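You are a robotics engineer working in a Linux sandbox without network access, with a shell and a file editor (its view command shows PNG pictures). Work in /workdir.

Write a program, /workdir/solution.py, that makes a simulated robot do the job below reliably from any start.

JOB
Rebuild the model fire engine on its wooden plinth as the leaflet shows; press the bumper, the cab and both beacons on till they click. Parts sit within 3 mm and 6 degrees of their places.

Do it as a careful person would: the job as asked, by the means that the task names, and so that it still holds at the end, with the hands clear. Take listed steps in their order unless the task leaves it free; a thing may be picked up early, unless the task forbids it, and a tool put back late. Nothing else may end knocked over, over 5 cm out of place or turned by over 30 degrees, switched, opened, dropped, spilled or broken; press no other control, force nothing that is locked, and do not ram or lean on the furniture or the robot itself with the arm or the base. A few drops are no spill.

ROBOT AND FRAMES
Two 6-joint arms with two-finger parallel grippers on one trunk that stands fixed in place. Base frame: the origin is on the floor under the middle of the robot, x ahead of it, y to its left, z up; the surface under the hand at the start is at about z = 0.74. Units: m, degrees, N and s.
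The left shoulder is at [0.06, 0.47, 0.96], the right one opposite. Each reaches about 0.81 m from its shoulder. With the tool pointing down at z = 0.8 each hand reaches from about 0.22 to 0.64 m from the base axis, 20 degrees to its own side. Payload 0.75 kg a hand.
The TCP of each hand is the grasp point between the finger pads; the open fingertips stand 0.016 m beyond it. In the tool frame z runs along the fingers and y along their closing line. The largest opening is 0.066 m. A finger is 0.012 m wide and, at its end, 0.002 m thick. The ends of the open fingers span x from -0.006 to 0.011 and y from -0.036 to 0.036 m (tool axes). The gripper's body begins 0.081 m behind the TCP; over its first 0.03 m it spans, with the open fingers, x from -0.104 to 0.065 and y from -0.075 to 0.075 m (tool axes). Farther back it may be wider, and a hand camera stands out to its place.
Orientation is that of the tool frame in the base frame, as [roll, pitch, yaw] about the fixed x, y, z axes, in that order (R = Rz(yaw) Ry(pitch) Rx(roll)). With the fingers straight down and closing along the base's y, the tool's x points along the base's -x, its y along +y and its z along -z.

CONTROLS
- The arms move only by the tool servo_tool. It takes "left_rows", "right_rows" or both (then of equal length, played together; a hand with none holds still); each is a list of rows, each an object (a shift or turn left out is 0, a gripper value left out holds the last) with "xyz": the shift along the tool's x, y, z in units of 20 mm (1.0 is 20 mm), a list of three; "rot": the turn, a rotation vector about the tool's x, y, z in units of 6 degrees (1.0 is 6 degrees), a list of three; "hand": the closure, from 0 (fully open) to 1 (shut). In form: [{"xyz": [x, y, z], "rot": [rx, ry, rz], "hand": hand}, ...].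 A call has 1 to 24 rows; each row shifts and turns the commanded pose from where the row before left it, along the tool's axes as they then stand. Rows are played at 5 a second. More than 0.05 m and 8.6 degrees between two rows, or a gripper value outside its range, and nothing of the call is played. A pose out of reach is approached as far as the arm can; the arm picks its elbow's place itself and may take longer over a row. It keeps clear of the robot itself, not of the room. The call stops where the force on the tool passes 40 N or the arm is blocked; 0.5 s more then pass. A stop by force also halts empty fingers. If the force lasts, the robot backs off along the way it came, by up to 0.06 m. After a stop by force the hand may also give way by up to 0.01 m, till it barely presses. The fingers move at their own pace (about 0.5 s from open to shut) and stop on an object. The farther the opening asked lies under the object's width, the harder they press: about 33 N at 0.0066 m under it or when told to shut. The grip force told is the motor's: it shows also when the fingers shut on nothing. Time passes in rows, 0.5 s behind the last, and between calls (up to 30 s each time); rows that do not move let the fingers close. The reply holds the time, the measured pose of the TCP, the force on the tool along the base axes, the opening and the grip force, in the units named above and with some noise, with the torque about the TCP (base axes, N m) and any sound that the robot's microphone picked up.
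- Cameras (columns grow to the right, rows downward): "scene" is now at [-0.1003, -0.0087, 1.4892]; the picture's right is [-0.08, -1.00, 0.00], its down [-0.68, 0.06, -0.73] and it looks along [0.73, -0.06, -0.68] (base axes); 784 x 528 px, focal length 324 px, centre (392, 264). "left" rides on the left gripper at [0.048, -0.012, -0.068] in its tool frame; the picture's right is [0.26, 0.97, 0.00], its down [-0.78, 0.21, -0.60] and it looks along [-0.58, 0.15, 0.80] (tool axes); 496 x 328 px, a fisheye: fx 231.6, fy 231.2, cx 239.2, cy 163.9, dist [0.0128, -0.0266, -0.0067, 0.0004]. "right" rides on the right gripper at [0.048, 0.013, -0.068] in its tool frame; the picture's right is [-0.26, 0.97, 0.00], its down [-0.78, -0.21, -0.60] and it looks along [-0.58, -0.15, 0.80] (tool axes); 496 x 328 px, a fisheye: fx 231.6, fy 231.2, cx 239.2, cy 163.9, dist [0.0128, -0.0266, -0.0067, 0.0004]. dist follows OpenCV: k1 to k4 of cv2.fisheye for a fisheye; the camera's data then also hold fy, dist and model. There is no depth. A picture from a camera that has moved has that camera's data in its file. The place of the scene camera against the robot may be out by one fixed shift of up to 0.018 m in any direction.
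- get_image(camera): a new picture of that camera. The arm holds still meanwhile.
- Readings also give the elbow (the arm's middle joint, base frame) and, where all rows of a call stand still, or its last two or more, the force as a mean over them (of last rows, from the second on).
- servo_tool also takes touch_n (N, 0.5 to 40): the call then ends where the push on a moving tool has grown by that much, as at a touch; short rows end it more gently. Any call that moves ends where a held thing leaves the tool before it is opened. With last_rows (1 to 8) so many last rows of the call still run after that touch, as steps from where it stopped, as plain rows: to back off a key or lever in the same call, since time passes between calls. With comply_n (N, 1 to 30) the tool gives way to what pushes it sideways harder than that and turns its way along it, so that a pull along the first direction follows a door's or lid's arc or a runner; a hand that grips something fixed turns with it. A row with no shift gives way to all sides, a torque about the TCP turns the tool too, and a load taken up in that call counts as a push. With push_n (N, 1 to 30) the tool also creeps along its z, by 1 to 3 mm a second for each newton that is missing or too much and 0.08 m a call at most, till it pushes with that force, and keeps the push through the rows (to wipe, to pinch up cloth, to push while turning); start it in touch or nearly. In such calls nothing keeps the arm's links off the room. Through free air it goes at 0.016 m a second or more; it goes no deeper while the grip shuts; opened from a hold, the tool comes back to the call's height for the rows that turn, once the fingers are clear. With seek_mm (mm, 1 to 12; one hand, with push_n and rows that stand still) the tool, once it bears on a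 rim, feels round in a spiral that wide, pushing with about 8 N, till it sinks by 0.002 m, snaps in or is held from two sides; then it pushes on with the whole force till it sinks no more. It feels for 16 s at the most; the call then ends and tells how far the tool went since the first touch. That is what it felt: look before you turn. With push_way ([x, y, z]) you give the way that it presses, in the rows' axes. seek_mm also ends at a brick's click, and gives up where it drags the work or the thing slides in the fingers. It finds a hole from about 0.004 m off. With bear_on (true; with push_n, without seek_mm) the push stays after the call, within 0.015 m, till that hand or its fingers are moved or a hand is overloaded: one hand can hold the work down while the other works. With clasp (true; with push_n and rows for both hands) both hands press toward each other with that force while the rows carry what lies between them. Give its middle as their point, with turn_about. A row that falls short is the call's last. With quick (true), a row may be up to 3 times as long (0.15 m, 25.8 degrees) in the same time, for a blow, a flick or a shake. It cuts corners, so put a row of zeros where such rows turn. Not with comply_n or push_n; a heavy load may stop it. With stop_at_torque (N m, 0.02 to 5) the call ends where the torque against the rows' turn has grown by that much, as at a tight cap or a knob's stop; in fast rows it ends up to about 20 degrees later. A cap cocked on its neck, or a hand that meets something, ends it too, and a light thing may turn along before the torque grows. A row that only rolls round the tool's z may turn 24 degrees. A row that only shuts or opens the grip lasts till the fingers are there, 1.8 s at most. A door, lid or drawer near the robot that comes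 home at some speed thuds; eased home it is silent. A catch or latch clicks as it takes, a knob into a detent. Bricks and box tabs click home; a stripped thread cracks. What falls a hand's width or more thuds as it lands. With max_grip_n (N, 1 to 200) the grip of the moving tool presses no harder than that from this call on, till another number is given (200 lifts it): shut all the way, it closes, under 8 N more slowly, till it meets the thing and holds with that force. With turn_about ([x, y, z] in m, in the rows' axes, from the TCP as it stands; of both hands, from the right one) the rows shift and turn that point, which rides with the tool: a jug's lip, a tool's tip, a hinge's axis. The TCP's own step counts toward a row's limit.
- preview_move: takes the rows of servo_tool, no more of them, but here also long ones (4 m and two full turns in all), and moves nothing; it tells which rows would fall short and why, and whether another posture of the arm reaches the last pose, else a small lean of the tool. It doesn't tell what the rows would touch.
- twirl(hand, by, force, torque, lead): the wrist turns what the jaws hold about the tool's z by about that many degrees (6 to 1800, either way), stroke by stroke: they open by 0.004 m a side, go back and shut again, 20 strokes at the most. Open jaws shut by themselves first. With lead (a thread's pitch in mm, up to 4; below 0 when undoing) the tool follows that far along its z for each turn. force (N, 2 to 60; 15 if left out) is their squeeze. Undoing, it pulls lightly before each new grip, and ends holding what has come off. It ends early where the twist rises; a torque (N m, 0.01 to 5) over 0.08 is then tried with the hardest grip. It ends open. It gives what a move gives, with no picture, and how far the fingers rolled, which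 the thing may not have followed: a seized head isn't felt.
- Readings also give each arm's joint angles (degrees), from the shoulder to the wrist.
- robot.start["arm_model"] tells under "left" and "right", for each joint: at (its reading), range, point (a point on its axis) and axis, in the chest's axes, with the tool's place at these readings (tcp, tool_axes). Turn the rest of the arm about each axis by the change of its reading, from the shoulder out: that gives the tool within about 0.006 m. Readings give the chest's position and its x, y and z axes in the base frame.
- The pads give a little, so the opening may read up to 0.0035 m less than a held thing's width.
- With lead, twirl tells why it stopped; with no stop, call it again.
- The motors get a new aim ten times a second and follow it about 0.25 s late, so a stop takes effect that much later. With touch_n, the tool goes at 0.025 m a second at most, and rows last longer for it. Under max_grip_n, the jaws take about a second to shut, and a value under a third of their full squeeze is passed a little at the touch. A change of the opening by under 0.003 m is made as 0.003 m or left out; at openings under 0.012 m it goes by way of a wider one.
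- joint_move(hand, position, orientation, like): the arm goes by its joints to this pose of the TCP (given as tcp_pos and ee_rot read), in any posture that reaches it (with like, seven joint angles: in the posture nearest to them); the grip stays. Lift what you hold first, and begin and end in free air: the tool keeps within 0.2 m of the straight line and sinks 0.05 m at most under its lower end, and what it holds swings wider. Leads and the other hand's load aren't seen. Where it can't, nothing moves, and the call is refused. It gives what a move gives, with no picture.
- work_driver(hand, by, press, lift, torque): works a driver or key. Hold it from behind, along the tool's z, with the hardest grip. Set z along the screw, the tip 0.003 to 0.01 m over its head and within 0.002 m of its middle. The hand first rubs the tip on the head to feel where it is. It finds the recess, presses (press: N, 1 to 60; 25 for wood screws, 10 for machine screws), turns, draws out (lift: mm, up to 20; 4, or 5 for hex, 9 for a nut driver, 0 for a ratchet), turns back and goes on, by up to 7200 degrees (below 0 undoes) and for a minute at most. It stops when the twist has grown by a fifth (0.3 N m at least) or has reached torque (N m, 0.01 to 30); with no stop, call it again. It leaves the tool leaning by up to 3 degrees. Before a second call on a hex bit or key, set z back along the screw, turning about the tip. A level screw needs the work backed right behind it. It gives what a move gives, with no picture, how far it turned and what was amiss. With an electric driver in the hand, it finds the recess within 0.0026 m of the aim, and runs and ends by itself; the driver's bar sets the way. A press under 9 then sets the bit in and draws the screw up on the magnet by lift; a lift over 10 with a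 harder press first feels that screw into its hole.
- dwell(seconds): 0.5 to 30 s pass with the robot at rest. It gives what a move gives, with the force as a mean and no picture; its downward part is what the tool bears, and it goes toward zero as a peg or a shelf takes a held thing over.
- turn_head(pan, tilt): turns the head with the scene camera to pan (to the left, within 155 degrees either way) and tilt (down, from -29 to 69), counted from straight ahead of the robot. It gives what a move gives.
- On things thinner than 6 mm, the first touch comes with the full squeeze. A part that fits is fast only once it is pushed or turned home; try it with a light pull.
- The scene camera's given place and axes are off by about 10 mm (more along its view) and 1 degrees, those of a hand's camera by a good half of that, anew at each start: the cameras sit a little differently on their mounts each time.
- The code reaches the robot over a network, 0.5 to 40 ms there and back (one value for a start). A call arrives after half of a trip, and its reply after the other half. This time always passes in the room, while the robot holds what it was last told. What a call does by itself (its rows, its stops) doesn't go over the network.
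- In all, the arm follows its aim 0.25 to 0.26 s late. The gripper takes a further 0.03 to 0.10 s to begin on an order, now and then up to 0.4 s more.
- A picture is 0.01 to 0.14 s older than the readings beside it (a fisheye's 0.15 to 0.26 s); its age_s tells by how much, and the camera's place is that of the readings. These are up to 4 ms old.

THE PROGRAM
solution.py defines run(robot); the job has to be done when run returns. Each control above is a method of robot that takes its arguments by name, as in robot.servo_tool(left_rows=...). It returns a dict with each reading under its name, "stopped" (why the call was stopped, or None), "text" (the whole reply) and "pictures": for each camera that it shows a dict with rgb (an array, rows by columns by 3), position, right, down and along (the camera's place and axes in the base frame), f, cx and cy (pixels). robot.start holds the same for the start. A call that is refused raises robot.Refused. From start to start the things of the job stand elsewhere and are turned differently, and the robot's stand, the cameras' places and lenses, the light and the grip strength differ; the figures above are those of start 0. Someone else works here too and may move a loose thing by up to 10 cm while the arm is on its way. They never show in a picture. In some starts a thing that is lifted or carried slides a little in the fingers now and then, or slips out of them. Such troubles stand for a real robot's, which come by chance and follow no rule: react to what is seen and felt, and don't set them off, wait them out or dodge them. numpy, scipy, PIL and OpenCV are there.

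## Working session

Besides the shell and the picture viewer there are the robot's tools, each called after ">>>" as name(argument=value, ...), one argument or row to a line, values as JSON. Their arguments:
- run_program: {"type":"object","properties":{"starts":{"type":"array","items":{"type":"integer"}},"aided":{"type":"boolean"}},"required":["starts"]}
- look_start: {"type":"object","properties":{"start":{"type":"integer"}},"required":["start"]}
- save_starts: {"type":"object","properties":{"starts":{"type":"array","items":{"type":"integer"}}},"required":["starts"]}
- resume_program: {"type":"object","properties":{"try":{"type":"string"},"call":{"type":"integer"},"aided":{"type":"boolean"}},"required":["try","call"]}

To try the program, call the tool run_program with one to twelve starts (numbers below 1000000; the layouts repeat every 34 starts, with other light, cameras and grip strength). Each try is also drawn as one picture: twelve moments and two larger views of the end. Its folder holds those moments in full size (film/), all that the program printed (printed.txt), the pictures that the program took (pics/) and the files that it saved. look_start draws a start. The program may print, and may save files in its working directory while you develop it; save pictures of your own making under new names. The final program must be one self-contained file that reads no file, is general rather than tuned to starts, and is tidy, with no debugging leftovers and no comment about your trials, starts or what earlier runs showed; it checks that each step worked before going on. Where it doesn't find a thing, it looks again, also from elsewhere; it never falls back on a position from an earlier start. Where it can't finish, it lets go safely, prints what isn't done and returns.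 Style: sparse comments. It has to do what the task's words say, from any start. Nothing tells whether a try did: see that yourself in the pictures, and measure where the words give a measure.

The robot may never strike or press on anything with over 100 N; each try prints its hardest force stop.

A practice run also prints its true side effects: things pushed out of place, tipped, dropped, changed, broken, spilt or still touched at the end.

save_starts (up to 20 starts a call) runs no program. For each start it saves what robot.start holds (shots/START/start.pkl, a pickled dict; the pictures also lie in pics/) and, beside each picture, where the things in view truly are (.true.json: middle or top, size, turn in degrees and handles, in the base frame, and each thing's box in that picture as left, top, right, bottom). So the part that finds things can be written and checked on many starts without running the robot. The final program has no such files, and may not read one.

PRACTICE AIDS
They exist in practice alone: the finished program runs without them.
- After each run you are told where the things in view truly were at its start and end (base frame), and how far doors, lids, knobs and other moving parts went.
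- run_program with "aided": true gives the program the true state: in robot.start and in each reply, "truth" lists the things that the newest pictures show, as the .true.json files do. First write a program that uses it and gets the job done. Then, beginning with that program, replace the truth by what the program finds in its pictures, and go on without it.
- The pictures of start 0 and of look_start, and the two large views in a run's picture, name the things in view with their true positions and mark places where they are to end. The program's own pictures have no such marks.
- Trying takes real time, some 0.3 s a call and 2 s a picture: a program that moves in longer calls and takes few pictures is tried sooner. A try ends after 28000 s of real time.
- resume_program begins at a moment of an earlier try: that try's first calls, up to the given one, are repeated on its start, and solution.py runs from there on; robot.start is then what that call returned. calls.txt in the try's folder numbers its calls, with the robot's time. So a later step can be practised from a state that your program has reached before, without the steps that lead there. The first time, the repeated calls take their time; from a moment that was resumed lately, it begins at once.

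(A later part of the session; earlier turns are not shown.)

View /workdir/v/a.png

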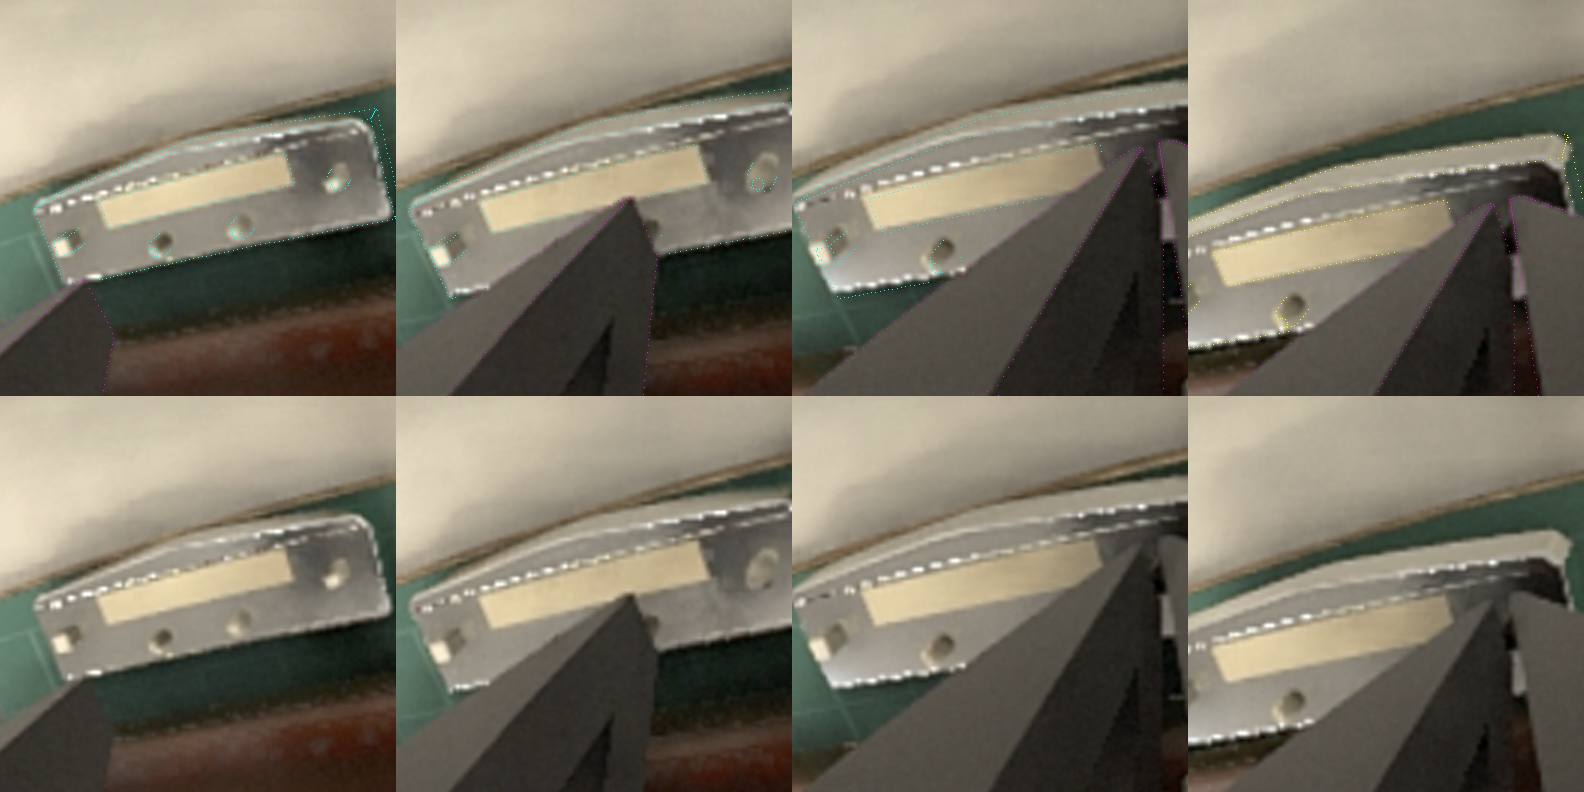

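```bash
cd /workdir && cat src/b_qkit.py
```

```text
def pin(x, y, z, r=2.5, h=7.3):
    return lathe(CREAM, (x, y, z), ((r, 0), (r, h - 2.3), (r - 1.2, h)), sides=12)


def peg(x, y, z, half, h):
    return block(CREAM, (x - half, x + half), (y - half, y + half), (z - 1, z + h))


def hole(x, y, r=2.7):
    return lathe(BLACK, (x, y, 0), ((r, -0.05), (r, 0.5)), sides=8)


def sides(*solids):
    """These solids and their mirror images in y."""
    return [(paint, points * [1, s, 1], *top) for paint, points, *top in solids for s in (1, -1)]


def ends(*solids):
    """These solids and their mirror images in x."""
    return [(paint, points * [s, 1, 1], *top) for paint, points, *top in solids for s in (1, -1)]


def chassis_solids():
    plinth = np.vstack([block(WOOD, 196, 55.3, (0, 16.3))[1], block(WOOD, 193.8, 53.1, (16.3, 18.4))[1]])
    mudguard = np.array([(-106 + 20.4 * np.cos(a), y, 36 + 20.4 * np.sin(a))
                         for a in np.linspace(0.1, np.pi - 0.1, 12) for y in (30.3, 39)])
    pins = [(-163.5, 14, 31), (-118.2, 12, 36), (-82, 16, 36), (-57, 9, 48.2), (-26, 9, 64), (8, 28, 64), (72, 28, 64)]
    return [(WOOD, plinth), block(RED, (-40.3, 171), 38.8, (35.5, 64), GREY), block(GREY, (-72, -39), 28, (32, 48.2)),
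            block(BLACK, (-150, -71), 28, (32, 36)), block(BLACK, (-172.5, -152.5), 24, (27, 31)),
            block(GREY, (170, 182.4), 36.5, (34, 36)), peg(130.2, 0, 64, 4.65, 7.8),
            *sides((RED, mudguard), lathe(BLACK, (128, 0, 36), ((17.5, 28), (17.5, 39.4)), 1, 24),
                   lathe(BLACK, (-106, 0, 36), ((17.5, 30.4), (17.5, 39.1)), 1, 24), *(pin(*p) for p in pins))]


def bumper_solids():
    return [prism(MIRROR, ((-11.1, 0.01), (-8.3, 38.1), (11.5, 38.1)), (0, 10.9), CHROME),
            block(CREAM, (-5.6, 0.9), 21, (10, 11.1)), peg(0.7, -30.2, 10.9, 1.8, 5.7), *sides(hole(0.9, 14)),
            *(pin(x, y, 10.9, 2.1, 6.4) for x, y in ((6.3, 9.1), (6.3, -9.1), (0.8, 30.2)))]


def panel_solids():
    return [block(RED, 4.1, 19.7, (0, 19.7), CHROME), block(CHROME, (-4.4, -3), 5, (3.9, 16.4)),
            *sides(block(CHROME, (-4.6, -3), (6.9, 19.5), (8.2, 15.6)), hole(0, 9.1, 2.3))]


def siren_solids():
    return [block(MIRROR, (-5.2, 6.4), 5.8, (0, 7.3), CHROME), lathe(RED, (0, 0, 13.3), ((4, -7.5), (5, -6)), 0),
            lathe(CHROME, (0, 0, 13.3), ((5.8, -6.1), (5.8, 0), (3.3, 6.1), (1, 7.6)), 0), hole(0.6, 0, 2.3)]


def bell_solids():
    return [lathe(BRASS, (0, 0, 0), rings) for rings in (((6.4, 0), (6.4, 1.9), (5.4, 4.3)),
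            ((5.4, 3.3), (5.4, 9.8), (4, 13.4)), ((1.5, 12.4), (1.5, 16.7)))]


def interior_solids():
    wheel = apply(pose((-10.7, -11.1, 26.2), ry(0.8)), lathe(CREAM, (0, 0, 0), ((6.2, -0.6), (6.2, 0.6)))[1])
    return [block(BLACK, (-21.5, -16.2), 20.6, (0, 24.4)), block(BLACK, (-21.4, -4), 20.5, (0, 3.9)),
            block(SEAT, (-5.1, 18.2), 21.8, (0, 12.5)), block(SEAT, (15.2, 21.1), 21.6, (11.5, 33.6)), (CREAM, wheel)]


def cab_solids():
    def ring(front, z):
        half = [(front + 8 - 8 * np.cos(a), 20.7 + 8 * np.sin(a)) for a in np.linspace(0, np.pi / 2, 4)]
        return [(x, s * y, z) for x, y in half + [(36.6, 28.7)] for s in (1, -1)]

    screen = np.array([(x + d, y, z) for x, z in ((-37.1, 28), (-34.4, 50)) for d in (-0.1, 1) for y in (-21, 21)])
    return [(RED, np.array(ring(-37.5, 0) + ring(-37.5, 24.7) + ring(-34, 53.7))), (GLASS, screen),
            block(GLASS, (-27.5, -4.7), 28.8, (28, 50)), block(GLASS, (1.1, 24.5), 28.8, (28, 50)),
            block(GLASS, (35, 36.7), 17.5, (32.4, 46.9)), *sides(pin(-9.8, 16.1, 53.7, 2.3, 6.7))]


def beacon_solids():
    return [lathe(AMBER, (0, 0, 0), ((5.6, 3.5), (5.6, 10.3), (4.5, 12.6), (2.7, 13.9))),
            lathe(CHROME, (0, 0, 0), ((5.9, 0), (5.9, 3.5)))]


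def cradle_solids():
    return [block(RED, 5.9, 15.8, (0, 25.6)), *sides(block(RED, 5.9, (8.7, 15.8), (0, 37.9)), hole(0, 9))]


def cover_solids():
    return [block(GREY, 12.9, 16, (0, 25.9)), *sides(hole(0, 9)),
            *(block(BLACK, 8.9, 16.1, (z - 0.8, z + 0.8)) for z in (8.5, 14.2, 19.9))]


def ladder_solids():
    return [*sides(block(YELLOW, 51.8, (5.4, 7.5), (8.8, 14))), *ends(block(RED, (26.5, 37.5), 6.5, (0, 7.3))),
            *(block(YELLOW, (8.1 * k - 0.8, 8.1 * k + 0.8), 5.9, (10.3, 11.9)) for k in range(-6, 7))]


def locker_solids():
    return [block(GREY, 45.1, 7.9, (0, 13.8)), *ends(block(BLACK, (19.6, 24.8), 8, (7.5, 10.8)), hole(32, 0))]


def turret_solids():
    return [lathe(GREY, (0, 0, 0), ((24, 0), (24, 7.3)), sides=32), block(RED, 10.6, 10.6, (6, 25.6)),
            pin(0, 0, 25.6, 3.1, 7.6)]


def main_boom_solids():
    return [block(WHITE, 97.2, 7.9, (0, 13.7)), lathe(RED, (85.3, 0, 6.5), ((5.6, -8.3), (5.6, 8.3)), 1),
            block(BLACK, (-59.3, 67.2), 8, (1.3, 12.6)), pin(-85.3, 0, 13.7), pin(42.7, 0, 13.7), hole(85.1, 0, 3.3)]


def basket_boom_solids():
    return [block(WHITE, (-114, 84.7), 6.9, (0, 11.8)), block(WHITE, (84, 114.8), 10.9, (0, 2.8)),
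            peg(100.9, 0, 2.8, 3.2, 6.8), lathe(BLACK, (-106.2, 0, 5.8), ((5.2, -7.3), (5.2, 7.3)), 1),
            block(BLACK, (-88, 74.8), 7, (1.5, 10.7)), hole(-102, 0), hole(26, 0)]


def basket_solids():
    walls = [block(RED, 11.8, 17.9, (0, 9))]
    for paint, z in ((RED, (0, 24.5)), (WHITE, (24.5, 26))):
        walls += ends(block(paint, (10.1, 11.9), 18, z)) + sides(block(paint, 11.9, (16.2, 18), z))
    return walls


ROUND = 24
PAD = np.array([3.9, 0, 13.5])
FAN = np.array([pose(R=ry(a) @ rz(b)) @ pose(-PAD) for a in np.arange(0, 360, 7.5) * DEG for b in (0, np.pi)])


def fan(at, axis, slant=np.eye(3)):
    """The tool poses, from all round, whose jaws close on this point along this axis."""
    y, x = np.eye(3)["xy".index(axis)], np.eye(3)["yx".index(axis)]
    return pose(at, slant @ np.stack([x, y, np.cross(x, y)], 1)) @ FAN


class Kind:
    """A sort of part. Each grip is (closing axis, width, points where the fingertips may meet).

    'entry' is how far it slides onto its pins and 'sheath' how far over other parts, 'press' is where
    to press it till it clicks, and 'weak' lists grips that are only good for fetching it.
    """

    def __init__(self, name, solids, grips, symmetry=1, entry=7.3, press=None, mistakes=(), weak=(), sheath=0):
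        self.name, self.shape, self.entry, self.press, self.mistakes = name, Shape(solids), entry, press, mistakes
        self.spins = np.array([pose(R=rz(2 * np.pi * k / symmetry)) for k in range(symmetry)])
        self.round, self.paints = symmetry == ROUND, np.setdiff1d(np.concatenate(self.shape.paints), MIRROR)
        faces = [np.eye(3), rx(np.pi), ry(np.pi / 2), rx(np.pi / 2), rx(-np.pi / 2), ry(-np.pi / 2)]
        self.rests = [R for R in faces[:{1: 6, 2: 4}.get(symmetry, 3)]
                      if np.abs(R[2]) @ self.shape.size < 3.5 * (np.abs(R[:2]) @ self.shape.size).min()]
        self.lead_in = max(entry, sheath) + 4
        self.grips, self.weak = [(axis, width, at) for axis, width, points in grips for at in points], weak
        grasps = [(T, width, rank) for rank, (axis, width, at) in enumerate(self.grips) for T in fan(at, axis)]
        self.grasps, self.widths, self.ranks = (np.array(column) for column in zip(*grasps))

    def slanted(self):
        """Grasps for where no square one is in reach, with their widths and how much worse they are."""
        grips = [(*grip, 0) for grip in self.grips] + [(*grip, 2) for grip in self.weak]
        yaws, grasps = np.arange(0, 180, 15) if self.round else np.arange(-36, 37, 12), []
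        for (axis, width, at, cost), roll, yaw, drop in itertools.product(grips, range(-24, 25, 8), yaws, (-1.5, 0, 1.5, 3)):
            j, askew = "xy".index(axis), 0 if self.round else yaw
            slant = rz(yaw * DEG) @ (ry, rx)[j](roll * DEG)
            line, point, reach = slant[:, j], np.array(at) - UP * drop, 0.75 * width + 4
            depths, _, normals = zip(*(self.shape.cast(point - way * reach, way[None]) for way in (line, -line)))
            (a, b), facing = np.ravel(depths), np.abs(np.vstack(normals) @ np.c_[line, rz((yaw - askew) * DEG)[:, j]])
            if (facing > [0.75, 0.85]).all() and 2 * reach - a - b > 0.8 * width:
                cost += (roll / 12) ** 2 + (askew / 18) ** 2 + 0.1 * abs(drop) + 3 * (width < 6)
                grasps += [(T, 2 * reach - a - b + 0.2 * abs(askew), cost) for T in fan(point + line * (a - b) / 2, axis, slant)]
        return (np.array(column) for column in zip(*grasps))

    def differ(self, A, B):
        """Whether two poses are more than a small error apart."""
        return min(np.linalg.norm(offset(A @ spin, B)[3:]) for spin in self.spins) > 25 * DEG


CHASSIS = Kind("chassis", chassis_solids(), [("y", 110, [(0, 0, 10)])])
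CHASSIS.rests = CHASSIS.rests[:1]
BEACON = Kind("beacon", beacon_solids(), [("y", 11.4, [(0, 0, 6.5), (0, 0, 8.5)])], ROUND, 6.7, (0, 0, 13.9))

# What goes where, in the leaflet's order: name, kind, the thing that carries it, its seat on that.
STEPS = [
    ("bumper", Kind("bumper", bumper_solids(), [("x", 22.6, [(0.2, 0, 9), (0.2, 0, 10.5)])], press=(-1.5, 0, 11),
                    weak=[("y", 22.4, (6.3, 0, 16.5))] + [(axis, width, (0.8, y, z)) for y in (-30.2, 30.2)
                                                          for axis, width, z in (("x", 21, 8.5), ("x", 3.6, 16), ("y", 3.6, 16))]),
     "chassis", (-164.4, 0, 31)),
    ("headlight panel", Kind("panel", panel_solids(), [("y", 39.4, [(0, 0, 13)]), ("x", 8.4, [(0, 0, 13)])],
                             entry=6.4, mistakes=[pose(R=rz(np.pi))]),
     "bumper", (6.3, 0, 10.9)),
    ("siren", Kind("siren", siren_solids(), [("y", 11.6, [(-1, 0, 12), (-2.5, 0, 14)]), ("x", 14.5, [(0, 0, 11)])],
                   entry=5.7, mistakes=[pose(R=rz(k * np.pi / 4)) for k in range(1, 8)]), "bumper", (0.1, -30.2, 10.9)),
    ("bell", Kind("bell", bell_solids(), [("y", 11, [(0, 0, 6.5), (0, 0, 8.5)])], ROUND, 6.4),
     "bumper", (0.8, 30.2, 10.9)),
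    ("interior", Kind("interior", interior_solids(), [("x", 42.6, [(0, 0, 20)]), ("y", 43.2, [(18, 0, 25)])]),
     "chassis", (-121.7, 0, 36)),
    ("cab", Kind("cab", cab_solids(), [("y", 57.4, [(5, 0, 40), (5, 0, 46)])], press=(0, 0, 53.7), sheath=34),
     "chassis", (-113, 0, 36)),
    ("left beacon", BEACON, "cab", (-9.8, -16.1, 53.7)),
    ("right beacon", BEACON, "cab", (-9.8, 16.1, 53.7)),
    ("engine cover", Kind("cover", cover_solids(), [("y", 32, [(0, 0, 17), (0, 0, 22)]), ("x", 25.8, [(0, 0, 17)])], 2),
     "chassis", (-57, 0, 48.2)),
    ("cradle", Kind("cradle", cradle_solids(), [("y", 31.6, [(0, 0, 24), (0, 0, 31)]), ("x", 11.8, [(0, 0, 18)])], 2),
     "chassis", (-26, 0, 64)),
    ("ladder", Kind("ladder", ladder_solids(), [("y", 15, [(0, 0, 9), (15, 0, 9), (-15, 0, 9)])], 2,
                    mistakes=[pose((8.1, 0, 0)), pose((-8.1, 0, 0))], weak=[("y", 15, (x, 0, 10.5)) for x in (-40, -25, 25, 40)]),
     "chassis", (40, 28, 64)),
    ("locker", Kind("locker", locker_solids(), [("y", 15.8, [(0, 0, 7.5), (12, 0, 9), (-12, 0, 9)])], 2,
                    weak=[("y", 15.8, (x, 0, 9)) for x in (-36, 36)]),
     "chassis", (40, -28, 64)),
    ("turret", Kind("turret", turret_solids(), [("y", 21.2, [(0, 0, 16), (0, 0, 20)])], 4, 7.8),
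     "chassis", (130.2, 0, 64)),
    ("main boom", Kind("main boom", main_boom_solids(), [("y", 15.8, [(0, 0, 7), (20, 0, 8), (-20, 0, 8)])], entry=12.3,
                       weak=[("y", 15.8, (x, 0, 8)) for x in (-60, 60)]),
     "chassis", (45.1, 0, 89.6)),
    ("basket boom", Kind("basket boom", basket_boom_solids(), [("y", 13.8, [(-20, 0, 6.5), (0, 0, 7.5), (-40, 0, 7.5)])],
                         weak=[("y", 13.8, (x, 0, 7.5)) for x in (-75, 50)]),
     "main boom", (16.7, 0, 13.7)),
    ("basket", Kind("basket", basket_solids(), [("y", 36, [(0, 0, 15), (0, 0, 20)]), ("x", 23.8, [(0, 0, 17)])], 2, 6.8),
     "basket boom", (100.9, 0, 2.8)),
]

# The leaflet's stand, the wall beside the table, and the robot's own foot (in the base frame).
SHEET = np.array([137, 211, 269.0])
EASEL = Shape([(WHITE, np.array([(x, s * SHEET[1], z) for x, z in ((0, 0), SHEET[::2], (176, 0)) for s in (1, -1)]))], 4)
WALL = Shape([block(WHITE, (-500, 700), (-650, -555), (-8, 600))], 8)
FOOT = Shape([block(BLACK, (-200, 182), 620, (700, 836))], 8)

# The gripper in its tool frame; a finger's y counts outward from its pad.
FINGER = Shape([
    (BLACK, np.array([(x, y, 16) for x in (-1.1, 8.9) for y in (0, 1.7)]
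                     + [(x, y, -36) for x in (-19.6, 18.9) for y in (5, 25)])),
    (BLACK, np.array([(x, y, z) for x, z in ((18.9, -36), (31, -45), (36, -54), (36, -75), (-33, -75), (-19.6, -36))
                      for y in (5 - 0.09 * (z + 36), 27)]))])
FINGERTIP = Shape(FINGER.solids[:1])
BODY = Shape([block(BLACK, 34, 75, (-113, -81)), block(BLACK, (-104, -30), 24, (-175, -81)),
              block(BLACK, (30, 66), 26, (-100, -60)), block(BLACK, 40, 40, (-240, -110))], 4)


def finger_poses(tool, opening):
    return [tool @ pose((0, s * opening / 2, 0), np.diag([1, s, 1])) for s in (1, -1)]
```

```bash
cd /workdir && grep -l 'left the tool' runs/*/notes.txt | while read f; do echo $f; grep -B12 'left the tool' $f | grep -E 'PLAN|gripped|left the tool' | cut -c1-150; done; echo; for d in runs/01[4-9]*; do echo $d $(grep -c gripped $d/notes.txt) $(grep -c 'follow [1-9]' $d/notes.txt); done; cat p6.py | head -40; cat dev.py | head -70
```

```text
runs/017_start10/notes.txt
[2101] PLAN basket boom right cost 0.0 width 13.8 opening 32.0 [-57.81   0.24   5.92] -> [ 71.92 -60.99 103.23] True [-0. -0. -1.]
[2115]    gripped 13.299999999999999 21.6
[2119]    >> servo_tool stopped in row 5 (right hand): the held thing left the tool; the commanded pose is now the measured one []
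runs/019_start72/notes.txt
[212] PLAN bumper right cost 8.1 width 3.1 opening 32.0 [158.36 -50.42   8.67] -> False False [ 0.13  0.14 -0.98]
[234]    gripped 2.2 29.1
[240]    >> servo_tool stopped in row 4 (right hand): the held thing left the tool; the commanded pose is now the measured one []

runs/014_start12 0 0
runs/014_start18 0 0
runs/015_start1 0 0
runs/015_start14 0 0
runs/015_start21 0 0
runs/015_start22 0 0
runs/015_start28 0 0
runs/015_start3 0 0
runs/015_start33 0 0
runs/015_start4 0 0
runs/015_start5 0 0
runs/015_start9 0 0
runs/016_start18 9 0
runs/016_start8 16 0
runs/017_start10 27 0
runs/017_start18 18 0
runs/017_start25 20 0
runs/017_start6 17 0
runs/018_start35 24 32
runs/018_start36 0 0
runs/018_start37 10 9
runs/018_start38 21 23
runs/019_start69 21 19
runs/019_start70 20 14
runs/019_start71 20 19
runs/019_start72 2 0
from p2 import *
s=int(sys.argv[1]); W,P,sc,arms,parts=setup(s); sc.midline=W[1,3]; seats={'chassis':P['chassis']}
for n,k,c,at in STEPS:
    seats[n]=seats[c]@pose(at)
    if n not in parts: parts[n]=Thing(k.shape,seats[n],k); sc.things.append(parts[n]); continue
    t=parts[n]; res=[]; t0=time.time()
    for R in k.rests[1:]:
        spot=free_spots(sc,t,1)[0]; t.T=resting(k.shape,pose(spot,rz(.7)@R)); txt='z%s:'%np.rint(R[2]).astype(int).tolist()
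        for i in range(4):
            p=plan_transfer(arms,sc,t,seats[n])
            if p is None: txt+=' NONE'; break
            txt+=' %.0f(%.0f>%.0f)'%(p.cost,*(np.arccos(-(T@p.grasp)[2,2])/DEG for T in (t.T@p.spin,p.goal))); same=abs(t.T[2,2]-p.goal[2,2])<.1 and i; t.T=p.goal
            if p.final or same and p.cost>40: txt+=' STUCK'*(not p.final); break
        res.append(txt)
    t.T=seats[n]; print(n,'%.0fs'%(time.time()-t0),'; '.join(res),flush=True)
import os
os.environ['OPENBLAS_NUM_THREADS']='1'
import glob,pickle,sys,time,json
from util import montage,lastrun,loadlog
def note(*a): pass
for f in sorted(glob.glob('/workdir/src/[a-w]_*.py')): exec(compile(open(f).read(),f,'exec'))
np.set_printoptions(suppress=True,linewidth=200,precision=2)
SHO={'left':np.array([60,470,960.]),'right':np.array([60,-470,960.])}
def readpose(r,h): return pose(1000*np.array(r[h+'_tcp_pos']),Rotation.from_euler('xyz',r[h+'_ee_rot'],degrees=True).as_matrix())
def fmt(x): return str(np.r_[x[:3],x[3:]/DEG].round(2))
KINDS={k.name:k for k in [CHASSIS]+[s[1] for s in STEPS]}
class Run:
    def __init__(s,d):
        s.d=d if os.path.isdir(d) else '/workdir/runs/'+d; D=pickle.load(open(s.d+'/log.pkl','rb')); s.log,s.extra=D['log'],D['extra']; s.shots={x['n']:x for x in D['shots']}
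        s.data={p['n']:(c,p) for _,_,r in s.log for c,p in (r.get('pictures') or {}).items()}
        s.files=sorted((f for f in glob.glob(s.d+'/pics/*.png') if '/000_' not in f),key=lambda f:int(os.path.basename(f).split('_')[0]))
    def pic(s,n,mask=True):
        c,p=s.data[n]; pic=Picture(dict(p,rgb=cv2.imread(s.files[n-1])[:,:,::-1].copy())); pic.n=n
        if n in s.shots:
            x=s.shots[n]; pic.T=x['T']; pic.opening=x['opening']; pic.side=c
            pic.mount=[y for y in s.shots.values() if y['side']==c][-1]['mount']
            if mask:
                a=Arm.__new__(Arm); a.mount=pic.mount; a.finger_margin=3; a.mask_fingers(pic)
        return pic
    def show(s,n,sc=2,only=None):
        from mfit import wire
        pic=s.pic(n,False); x=s.shots.get(n); im=cv2.resize((255*np.clip(pic.rgb/255*1.15,0,1)**.7).astype(np.uint8),None,fx=sc,fy=sc,interpolation=cv2.INTER_CUBIC)
        if not x or only==(): return im
        tool=pic.T@inv(pic.mount)
        for F in finger_poses(tool,x['opening']): im=wire(pic,FINGERTIP,F,sc,im=im,col=(255,0,255)) if np.linalg.det(F)>0 else wire(pic,Shape([(0,FINGER.solids[0][1]*[1,-1,1])]),F@np.diag([1,-1,1,1]),sc,im=im,col=(255,0,255))
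        pic=s.pic(n)
        for k,T in x['things']:
            if x['load'] and k==x['load'][0] or only and k not in only: continue
            if apply(inv(pic.T),T[:3,3])[2]>-50: im=wire(pic,KINDS[k].shape,T,sc,im=im)
        if x['load']: im=wire(pic,KINDS[x['load'][0]].shape,tool@x['load'][1],sc,im=im,col=(255,255,0))
        return im
```

```bash
cd /workdir && cat src/g_scene.py
```

```text
# What is known of the table

PLAUSIBLE = 0.8


class Thing:
    def __init__(self, shape, T, kind=None):
        self.shape, self.T, self.kind = shape, T, kind
        self.pictures, self.merit, self.lead = [], 2.0, 1.0

    @property
    def centre(self):
        return apply(self.T, self.shape.middle)

    @property
    def doubtful(self):
        return self.merit < 1.2 or self.lead < 0.15

    @property
    def length(self):
        """The direction of its longer side, or nothing for a round thing."""
        return self.T[:3, self.shape.size[:2].argmax()] * (np.ptp(self.shape.size[:2]) > 1)


class Scene:
    def __init__(self):
        self.board = Thing(Shape([block(MAT, *BOARD, (TABLE, 0))], 2), pose())
        self.things, self.midline, self.floor = [self.board], 0.0, TABLE

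    def gap(self, shape, T, skip=(), within=12.0):
        """How far the shape at T is from the table and all on it, told up to 'within'."""
        best = min(apply(T, shape.corners)[:, 2].min() - self.floor, within)
        centre = apply(T, shape.middle)
        for thing in self.things:
            if thing not in skip and np.linalg.norm(thing.centre - centre) < thing.shape.radius + shape.radius + best:
                best = min(best, gap_between(shape, T, thing.shape, thing.T, within))
        return best

    def hand_gap(self, tool, opening, skip=(), within=12.0):
        fingers = min(self.gap(FINGER, T, skip, within) for T in finger_poses(tool, opening))
        return min(fingers, self.gap(BODY, tool, skip, within + 4) - 4)

    def blocks(self, eye, target):
        """Whether anything but what lies at the target stands in the line of sight."""
        end = target + 12 * unit(eye - target)
        return any(thing.shape.hides(apply(inv(thing.T), eye), apply(inv(thing.T), [end]))[0]
                   for thing in self.things[1:] if np.linalg.norm(thing.centre - target) > 5)

    def screens(self, thing, eye):
        """The things that may stand between the eye and this one."""
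        sight, out = thing.centre - eye, []
        for other in self.things[1:]:
            t = np.clip((other.centre - eye) @ sight / (sight @ sight), 0, 1)
            if other is not thing and np.linalg.norm(eye + t * sight - other.centre) < other.shape.radius + thing.shape.radius:
                out.append((other.shape, other.T))
        return out

    def fit(self, thing, pictures, prior, **options):
        views = [(pic, np.eye(4), self.screens(thing, pic.T[:3, 3])) for pic in pictures]
        return fit_shape(thing.shape, thing.T, views, prior, **options)

    def unexplained(self, pic, skip=()):
        """The picture without the things that are known."""
        free = pic.free
        for thing in self.things[1:]:
            if thing not in skip:
                free = free & ~grown(pic.covered(thing.shape.solids, thing.T), 4 if thing.kind else 9)
        return pic.seen_from(pic.T, free)

    def likeness(self, thing, pic):
        """How well a picture bears out that the thing lies where it is thought to."""
        (score,), (area,) = colour_score(thing.shape, [thing.T], [self.unexplained(pic, [thing])])
        return score / max(area, 1) + self.fit(thing, [pic], spread(0.01, 0.01), reaches=(2,))[2]

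    def favours(self, pic, thing, A, B=None):
        """From -1 to 1, how much better the picture's colours suit the thing at A than at B, or than its absence."""
        places = [T for T in (A, B) if T is not None]
        cover = np.any([pic.covered(thing.shape.solids, T) for T in places], 0) & pic.free
        uv, eye = pic.pixels[cover][thinned(cover.sum(), 1500)], pic.T[:3, 3]
        rays = pic.ray(uv) @ pic.T[:3, :3].T

        def over(shape, T, depths, paints):
            depth, paint, _ = shape.cast(apply(inv(T), eye), rays @ T[:3, :3])
            return np.minimum(depth, depths), np.where(depth < depths, paint, paints)

        behind = np.full(len(uv), np.inf), np.full(len(uv), TOP)
        for other in self.things:
            behind = behind if other is thing else over(other.shape, other.T, *behind)
        a, b = ((behind if T is None else over(thing.shape, T, *behind))[1] for T in (A, B))
        i = np.flatnonzero((a != b) & (np.minimum(a, b) >= 0))
        colour = sample(tints(pic), uv) - pic.mat
        logs = np.log([likelihood(paint, colour) + 0.3 for paint in LOOKS])
        return np.tanh((logs[a[i], i] - logs[b[i], i]) / 3).sum() / (len(i) + 10)

    def unseen(self, pictures, weights):
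        """Where to look next: at what lies unexplained, else at the table that has been seen least."""
        cells, evidence, seen = plan_view([self.unexplained(pic) for pic in pictures])
        need = weights(cells[..., :2]) * (np.maximum(1 - seen / 0.4, 0) + 60 * (evidence > 0.25) * (seen < 2.5))
        for thing in self.things[1:]:
            need *= thing.shape.distance(apply(inv(thing.T), cells.reshape(-1, 3)), 9).reshape(need.shape) > 8
        need = blur(need, 30 / CELL)
        return cells.reshape(-1, 3)[need.argmax()]

    def weigh(self, kind, peaks, views):
        """A loose part fitted from each of these poses, and from those that it is easily taken for."""
        pictures, fits = [view.whole for view in views], []
        starts = [climb(kind.shape, resting(kind.shape, T), views) for T in peaks]
        starts += [T @ mistake for T in [T for T in starts if T[2, 2] > 0.9][:1] for mistake in kind.mistakes]
        for T in starts:
            fit = Thing(kind.shape, None, kind)
            for reaches in ((5, 3), (3, 2)):
                fit.T = resting(kind.shape, T)
                T, _, fit.share = self.fit(fit, pictures, rest_prior(fit, 3, 8), reaches=reaches)
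            (fit.score,), (fit.area,) = colour_score(kind.shape, [T], views)
            fit.T, fit.pictures, fit.red = T, pictures, red_match(kind.shape, T, views)
            fits.append(fit)
        return fits

    def explain(self, kinds, cells, views):
        """The best fit of each kind that may be what lies on these cells."""
        centre, size, _ = cv2.minAreaRect(cells[:, :2].astype(np.float32))
        views = best_views(views, cells[thinned(len(cells), 50)], 4 + (max(size) > 150) * 2)
        hues = sum(np.maximum(evidence_at(pic, cells[:, None], np.arange(ANY)), 0).sum(0) for pic in views)
        peaks = {}
        for kind in kinds:
            length = kind.shape.size.max()
            if 0.3 * max(size) < length < 2.2 * max(size) + 10 and hues[kind.paints].max() > 0.5 * hues.max():
                peaks[kind] = search(kind, views, np.array(centre), min(8 + abs(max(size) - length) / 2, 60))
        least = max([0.62 * found[0][0] for found in peaks.values()] + [10])
        fits = [self.weigh(kind, [T for k, (score, T) in enumerate(found) if score > least and (k < 4 or T[2, 2] > 0.9)], views)
                for kind, found in peaks.items()]
        return [champion(some, max(fit.area for fit in sum(fits, []))) for some in fits if some]

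    def detect(self, kinds, pictures):
        """Finds parts of these kinds among what lies unexplained in the pictures, and adds them."""
        kinds, found, known = list(Counter(kinds).elements()), [], {}
        views = [self.unexplained(pic) for pic in pictures]
        while kinds and views:
            patches = blobs(views)
            worth, fits = np.zeros((len(patches), len(kinds))), {}
            for i, cells in enumerate(patches):
                key = (*np.rint(cells.mean(0) / 2), len(cells) // 8)
                if key not in known:
                    known[key] = self.explain(set(kinds), cells, views)
                for fit, (j, kind) in itertools.product(known[key], enumerate(kinds)):
                    if fit.kind is kind and fit.merit > PLAUSIBLE:
                        worth[i, j], fits[i, j] = (fit.merit - 0.6) * fit.score ** 0.15, fit
            chosen = [fits[pair] for pair in zip(*linear_sum_assignment(-worth)) if pair in fits]
            if not chosen:
                break
            bar = min(max(fit.merit for fit in chosen) - 0.15, 1.25)
            for fit in sorted(chosen, key=lambda fit: -fit.score):
                if fit.merit >= bar and all(gap_between(fit.shape, fit.T, other.shape, other.T, 1) > -2 for other in found):
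                    self.things.append(fit)
                    found.append(fit)
                    kinds.remove(fit.kind)
                    for view in views:
                        view.free = view.free & ~grown(view.covered(fit.shape.solids, fit.T), 4)
                elif fit.merit >= bar:
                    fit.merit = 0
        return found


def champion(fits, area):
    """The best of a part's fits. Its lead tells by how much it beats those in other poses."""
    for fit in fits:
        fit.merit = fit.score / max(area, 1) + fit.share - 0.07 * (fit.T[2, 2] < 0.7) - 0.03 * (fit.T[2, 2] < -0.7)
    best = max(fits, key=lambda fit: fit.merit + 0.6 * fit.red)
    best.lead = min((best.merit - fit.merit + 0.6 * (best.red - fit.red) for fit in fits if fit.kind.differ(fit.T, best.T)), default=1)
    return best


def resting(shape, T):
    """The pose in which a thing with T's lower face lies there: flat, or across the board's edge."""
    down = np.argmax(np.abs(T[2, :3]))
    normal = T[:3, down] * np.sign(T[2, down])
    R = turn(unit(np.cross(normal, UP)) * np.arccos(min(normal[2], 1))) @ T[:3, :3]
    centre = apply(T, shape.middle)
    beyond = np.abs(centre[:2]) - BOARD
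    tips = [np.eye(3)]
    if -1 < beyond.max() < shape.radius:
        away = unit(np.maximum(beyond, 0) if beyond.min() > 0 else np.eye(2)[beyond.argmax()]) * np.sign(centre[:2])
        tips = [turn(np.cross(UP, [*away, 0]) * a * DEG) for a in range(30)]
    points = (shape.probes - shape.middle) @ np.swapaxes(np.array(tips) @ R, 1, 2)
    out = (np.abs(points[..., :2] + centre[:2]) - BOARD).max(2)
    heights = (np.clip(-8 * out, TABLE, 0) - points[..., 2]).max(1)
    k = np.argmin(heights + 0.002 * np.arange(len(tips)))
    return pose([*centre[:2], heights[k]], tips[k] @ R) @ pose(-shape.middle)


def rest_prior(thing, shift, angle):
    """How a thing at rest can be off: freely along the table, hardly at all in height and tilt."""
    beyond = (np.abs(thing.centre[:2]) - BOARD).max()
    if np.abs(thing.T[2, :3]).max() < 0.9998 or abs(beyond) < 4:
        return spread(np.array([shift, shift, 1.0]), np.array([2.5, 2.5, angle]))
    return spread(np.array([shift, shift, 0.1]), np.array([0.1, 0.1, angle]))


def gap_between(a, A, b, B, within):
    relative = inv(B) @ A
    return min(b.distance(apply(relative, a.probes), within).min(), a.distance(apply(inv(relative), b.probes), within).min())


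def find_board(pic):
    """The board's pose in the base frame, roughly, from the head's picture."""
    step, top = 4.0, 748.0
    x, y = np.meshgrid(np.arange(-100, 1000, step), np.arange(-800, 800, step))
    bright = blur(pic.rgb, 1.0).sum(2) > 1.5 * np.median(pic.rgb.sum(2)[pic.green]) if pic.green.any() else pic.green
    merit = np.where(pic.green, 1, np.where(bright, -0.7, 0)).astype(np.float32) * pic.free
    found = []
    for yaw in np.arange(-20, 20.1, 0.5) * DEG:
        cells = sample(merit, pic.project(np.stack([x, y, np.full_like(x, top)], 2) @ rz(yaw).T))
        cover = cv2.blur(cells, tuple(int(n) for n in 2 * BOARD / step), borderType=cv2.BORDER_CONSTANT)
        best = cover > cover.max() - 0.002
        found.append((cover.max(), pose(rz(yaw) @ [x[best].mean(), y[best].mean(), top], rz(yaw))))
    cover, T = max(found, key=lambda pair: pair[0])
    return T if cover > 0.35 else None


def fit_board(pic, T):
    """Refines the board's pose by its outline, allowing for the play of the head camera's mount."""
    lever = np.eye(6)
    lever[:3, 3:] = np.cross(np.eye(3), T[:3, 3] - pic.T[:3, 3]).T
    doubt = lever @ np.linalg.inv(spread(12, 1.2)) @ lever.T + np.linalg.inv(spread(np.array([40, 40, 0.1]), np.array([0.01, 0.01, 5])))
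    return fit_shape(Scene().board.shape, T, [(pic, np.eye(4), [])], np.linalg.inv(doubt), (10, 7, 5, 3, 2, 2), most=500)[0]


def find_easel(pic):
    """The pose of the leaflet's stand, by its print."""
    grey = np.log(pic.rgb.sum(2) + 30)
    printed = np.minimum(blur(np.abs(blur(grey, 0.6) - blur(grey, 2)), 2) / 0.025, 1)
    v, u = (a.ravel() for a in np.meshgrid(np.linspace(-0.09, 1.09, 14), np.linspace(-1.14, 1.14, 20)))
    weights = np.where((np.abs(u) < 1) & (np.abs(v - 0.5) < 0.5), 1, np.where(v > 0, -2, -0.5))
    sheet = np.c_[v * SHEET[0], u * SHEET[1], v * SHEET[2]]
    feet = np.array(list(itertools.product(np.arange(170, 420, 6), np.arange(-250, 250, 6), [TABLE])))
    found = []
    for yaw in np.arange(-24, 25, 3) * DEG:
        scores = sample(printed, pic.project(sheet @ rz(yaw).T + feet[:, None])) @ weights
        found.append((scores.max(), pose(feet[scores.argmax()], rz(yaw))))
    return max(found, key=lambda pair: pair[0])[1]
```

```bash
cd /workdir && cat src/x_log.py | cut -c1-220; cat p2.py | head -24 | cut -c1-220
```

```text
import pickle, time, traceback
np.set_printoptions(suppress=True, linewidth=220, precision=2)
LOG=[]; NOTES=[]
def fmt(x): return ' '.join('%.2f'%v for v in np.r_[x[:3],x[3:]/DEG])
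def note(*a): NOTES.append('[%d] '%len(LOG)+' '.join(str(x) for x in a).replace('np.float64','').replace('array',''))
class Spy:
    def __init__(s,robot):
        s.robot=robot; s.start=robot.start; s.Refused=robot.Refused; s.truth={}; s.n=0; s.see(robot.start); s.cpu=0
    def see(s,r):
        for t in r.get('truth') or []:
            k=t['name']
            if 'beacon' in k:
                ks=[n for n in s.truth if 'beacon' in n]
                d=[np.linalg.norm(np.array(s.truth[n]['centre'])-t['centre']) for n in ks]
                k=ks[int(np.argmin(d))] if ks and (min(d)<.005 or len(ks)==2) else 'amber beacon %d'%len(ks)
            s.truth[k]=t
    def __getattr__(s,name):
        def call(**kw):
            r=getattr(s.robot,name)(**kw); s.see(r); d=dict(r)
            if r.get('pictures'):
                d['pictures']={}
                for c,p in r['pictures'].items(): s.n+=1; d['pictures'][c]={k:v for k,v in p.items() if k!='rgb'}; d['pictures'][c]['n']=s.n
            LOG.append((name,kw,d))
            odd=[l for l in r.get('text','').split('\n') if l and not l.startswith(('time','left','right','chest','head','stops so','stopped in'))]
            if name!='get_image' and (odd or r.get('stopped')): note('   >>',name,str(r.get('stopped'))[:110],odd)
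            return r
        return call
NAMES={'bumper':'front bumper','headlight panel':'headlight panel','siren':'siren','bell':'brass bell','interior':'cab interior','cab':'fire engine cab','left beacon':'amber beacon 0','right beacon':'amber beacon 1','cra
SHOTS=[]
_look=Arm.look
def look(self):
    g=self.cal.camera(self.q); p=_look(self); p.n=self.robot.n
    if not p.sure or np.abs(offset(p.T,g)[:3]).max()>1.5: note('   look',self.side,p.n,p.sure,fmt(offset(p.T,g)))
    SHOTS.append(dict(n=p.n,side=self.side,T=p.T,mount=self.mount,opening=p.opening,call=len(LOG),things=[(t.kind.name,t.T) for t in self.scene.things if t.kind],load=(self.load.thing.kind.name,self.load.place) if self.l
    return p
Arm.look=look
_settle=Arm.settle
def settle(self,goal,point=PAD,**k):
    n=len(LOG); m=self.miss(goal,point); r=_settle(self,goal,point,**k)
    if not r or len(LOG)-n>5: note('   settle',r,len(LOG)-n,m,'->',self.miss(goal,point),offset(self.tool,goal)[3:]/DEG,'trim',self.trim/DEG)
    return r
Arm.settle=settle
def dump(extra=None):
    pickle.dump(dict(log=LOG,shots=SHOTS,extra=extra),open('log.pkl','wb')); open('notes.txt','w').write('\n'.join(NOTES)+'\n')
B=[]
def truth_pose(t):
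    return B[0].W@pose([*np.array(t['centre'][:2])*1000,t['foot_top_z'][0]*1000],rz(t['yaw']*DEG))
def versus(thing):
    """the truth of this thing against the estimate: centre shift, yaw, true tilt"""
    b=B[0]
    if getattr(b,'W',None) is None: return ''
    name=NAMES[next(n for n,k,*_ in STEPS+[('chassis',CHASSIS)] if k is thing.kind)].rstrip(' 01')
    ts=[t for k,t in b.robot.truth.items() if k.startswith(name)]
    if not ts: return 'no truth'
    d,t=min(((apply(b.W,np.array(t['centre'])*1000)-thing.centre,t) for t in ts),key=lambda p:np.linalg.norm(p[0]))
    return 'TRUTH %s yaw %.0f tilt %s/%.0f'%(d.round(1),rotvec(truth_pose(t)[:3,:3]@thing.T[:3,:3].T)[2]/DEG,t.get('tilt',0),np.arccos(min(1,thing.T[2,2]))/DEG)
_find=Bench.find
def find(self,kinds,*a,**k):
    t0=time.process_time(); r=_find(self,kinds,*a,**k); tr=self.robot.truth
    if len(kinds)==16 and tr:
        ok=[x for x in r if x.kind.name!='beacon' and NAMES[next(n for n,k,*_ in STEPS if k is x.kind)] in tr]
        A=np.array([tr[NAMES[next(n for n,k,*_ in STEPS if k is x.kind)]]['centre'] for x in ok])*1000; Q=np.array([x.centre for x in ok]); keep=np.ones(len(A),bool)
        for lim in (20,5,2.5,0):
            a=A[keep]-A[keep].mean(0); b=Q[keep]-Q[keep].mean(0)
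            th=np.arctan2((a[:,0]*b[:,1]-a[:,1]*b[:,0]).sum(),(a[:,:2]*b[:,:2]).sum()); self.W=pose(Q[keep].mean(0)-rz(th)@A[keep].mean(0),rz(th))
            e=np.linalg.norm(apply(self.W,A)-Q,axis=1); keep=e<max(lim,np.median(e)*2)
    for x in r:
        if len(kinds)<16 or x.merit<1.2 or x.lead<.15 or tr and x in ok and e[ok.index(x)]>2.5: note('   found',x.kind.name,x.centre.round(),'%.2f %.2f'%(x.merit,x.lead),versus(x))
    note('   find took %.0f s'%(time.process_time()-t0)); return r
Bench.find=find
_in_hand=Builder.in_hand
def in_hand(self,arm,pic,*a):
    P=arm.load.place; _in_hand(self,arm,pic,*a); note('   in hand',pic.n,fmt(offset(arm.load.place,P)),'width %.1f'%arm.width,versus(arm.load.thing))
Builder.in_hand=in_hand
_locate=Builder.locate
def locate(self,thing,pic,*a,**k):
    P=thing.T; r=_locate(self,thing,pic,*a,**k); note('   locate',pic.n,fmt(offset(thing.T,P)),'share %.2f'%r,versus(thing)); return r
Builder.locate=locate
_inspect=Builder.inspect
def inspect(self,thing):
    ok=False
    try: _inspect(self,thing); ok=True
    finally: note('   RESULT',thing.kind.name,self.robot.n,ok,versus(thing))
Builder.inspect=inspect
_init=Builder.__init__
def init(self,robot): _init(self,robot); B.append(self)
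Builder.__init__=init
CKPT={}; ALLKINDS={k.name:k for k in [CHASSIS]+[s[1] for s in STEPS]}
def checkpoint(b,tag):
    ts=b.scene.things
    CKPT[len(LOG)]=copy.deepcopy(dict(tag=tag,arms=[{k:(vars(v) if k=='cal' else v) for k,v in vars(a).items() if k not in('robot','scene','load')} for a in b.arms],
        loads=[a.load and dict(vars(a.load),thing=ts.index(a.load.thing)) for a in b.arms],
        things=[(t.kind and t.kind.name,t.T) for t in ts],built={n:ts.index(t) for n,t in b.built.items()},loose=[ts.index(t) for t in b.loose],
        lost=[(k.name,x) for k,x in b.lost],midline=b.scene.midline,W=getattr(b,'W',None),truth=b.robot.truth))
    note('CKPT',tag)
def restore(b,c):
    for a,d in zip(b.arms,c['arms']):
        vars(a.cal).update(d.pop('cal')); vars(a).update(d)
    fixed=[b.scene.board.shape,EASEL,WALL,FOOT]
    ts=b.scene.things=[Thing(ALLKINDS[k].shape,T,ALLKINDS[k]) if k else Thing(fixed[i],T) for i,(k,T) in enumerate(c['things'])]
    b.scene.board,b.easel,b.scene.midline,b.W,b.robot.truth=ts[0],ts[1],c['midline'],c['W'],c['truth']
    b.built={n:ts[i] for n,i in c['built'].items()}; b.loose=[ts[i] for i in c['loose']]; b.lost=[(ALLKINDS[k],x) for k,x in c['lost']]
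    for a,l in zip(b.arms,c['loads']):
        if l: a.load=Load.__new__(Load); vars(a.load).update(l,thing=ts[l['thing']])
_transfer=Builder.transfer
def transfer(self,step,*a): checkpoint(self,step[0]); return _transfer(self,step,*a)
Builder.transfer=transfer
_press_home=Builder.press_home
def press_home(self,thing): checkpoint(self,'press '+thing.kind.name); return _press_home(self,thing)
Builder.press_home=press_home
RESUME=None; EXPERIMENT=None
_run=run
def run(robot):
    spy=Spy(robot)
    try:
        if RESUME:
            start,cs=pickle.load(open('/workdir/runs/%s/ckpt.pkl'%RESUME[0],'rb')); spy.start=start; b=Builder(spy); restore(b,cs[RESUME[1]]); LOG.extend([('old',{},{})]*RESUME[1])
            (EXPERIMENT or Builder.build)(b)
        else: _run(spy)
    except Exception: note(traceback.format_exc()); print(traceback.format_exc()[-600:])
    finally:
        b=B[0]; note('cpu %.0f'%time.process_time())
        print('built',len(b.built)-1,'calls',len(LOG),'pictures',spy.n,'troubles',[n.split('TROUBLE')[1] for n in NOTES if 'TROUBLE' in n])
        dump(dict(W=getattr(b,'W',None),built={n:t.T for n,t in b.built.items()},easel=b.easel.T))
        pickle.dump((spy.start,CKPT),open('ckpt.pkl','wb'))
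from lay import *
exec(open('p1.py').read().split('for s in map')[0].split('import pickle')[1])
def setup(s):
    W,P=layout(s); sc=Scene()
    tr=truth_of(s)
    ex,ey={1:(243,25),3:(232,90),4:(236,35),5:(210,-10),9:(236,54)}.get(s,(235,25))
    sc.things+=[Thing(EASEL,pose((ex,ey,-8))),Thing(WALL,pose()),Thing(PLATE,W)]
    arms=[fake_arm(h,W,sc) for h in ('left','right')]
    parts={'chassis':Thing(CHASSIS.shape,P['chassis'],CHASSIS)}
    for n,k,*_ in STEPS:
        if n in P: parts[n]=Thing(k.shape,resting(k.shape,P[n]),k)
    sc.things+=list(parts.values())
    return W,P,sc,arms,parts
if __name__=='__main__':
  for a in sys.argv[1:]:
    s,name=a.split(':'); s=int(s); W,P,sc,arms,parts=setup(s); seats={'chassis':P['chassis']}
    for n,k,c,at in STEPS:
        seats[n]=seats[c]@pose(at)
        if name in n: break
        if n in parts: parts[n].T=seats[n]
    t=parts[n]; print(a,t.centre.round(),'base',apply(inv(W),t.centre).round(),'yaw',np.arctan2(t.T[1,0],t.T[0,0])/DEG//1,'near',[(o.kind.name if o.kind else 'fix',round(gap_between(t.shape,t.T,o.shape,o.T,30))) for o in
    for nm,T in (('pick',t.T),('seat',seats[n])):
        for arm in arms:
            c=grasp_strains(arm,k,T); idx=np.argwhere(c<np.inf); ok=[]
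```

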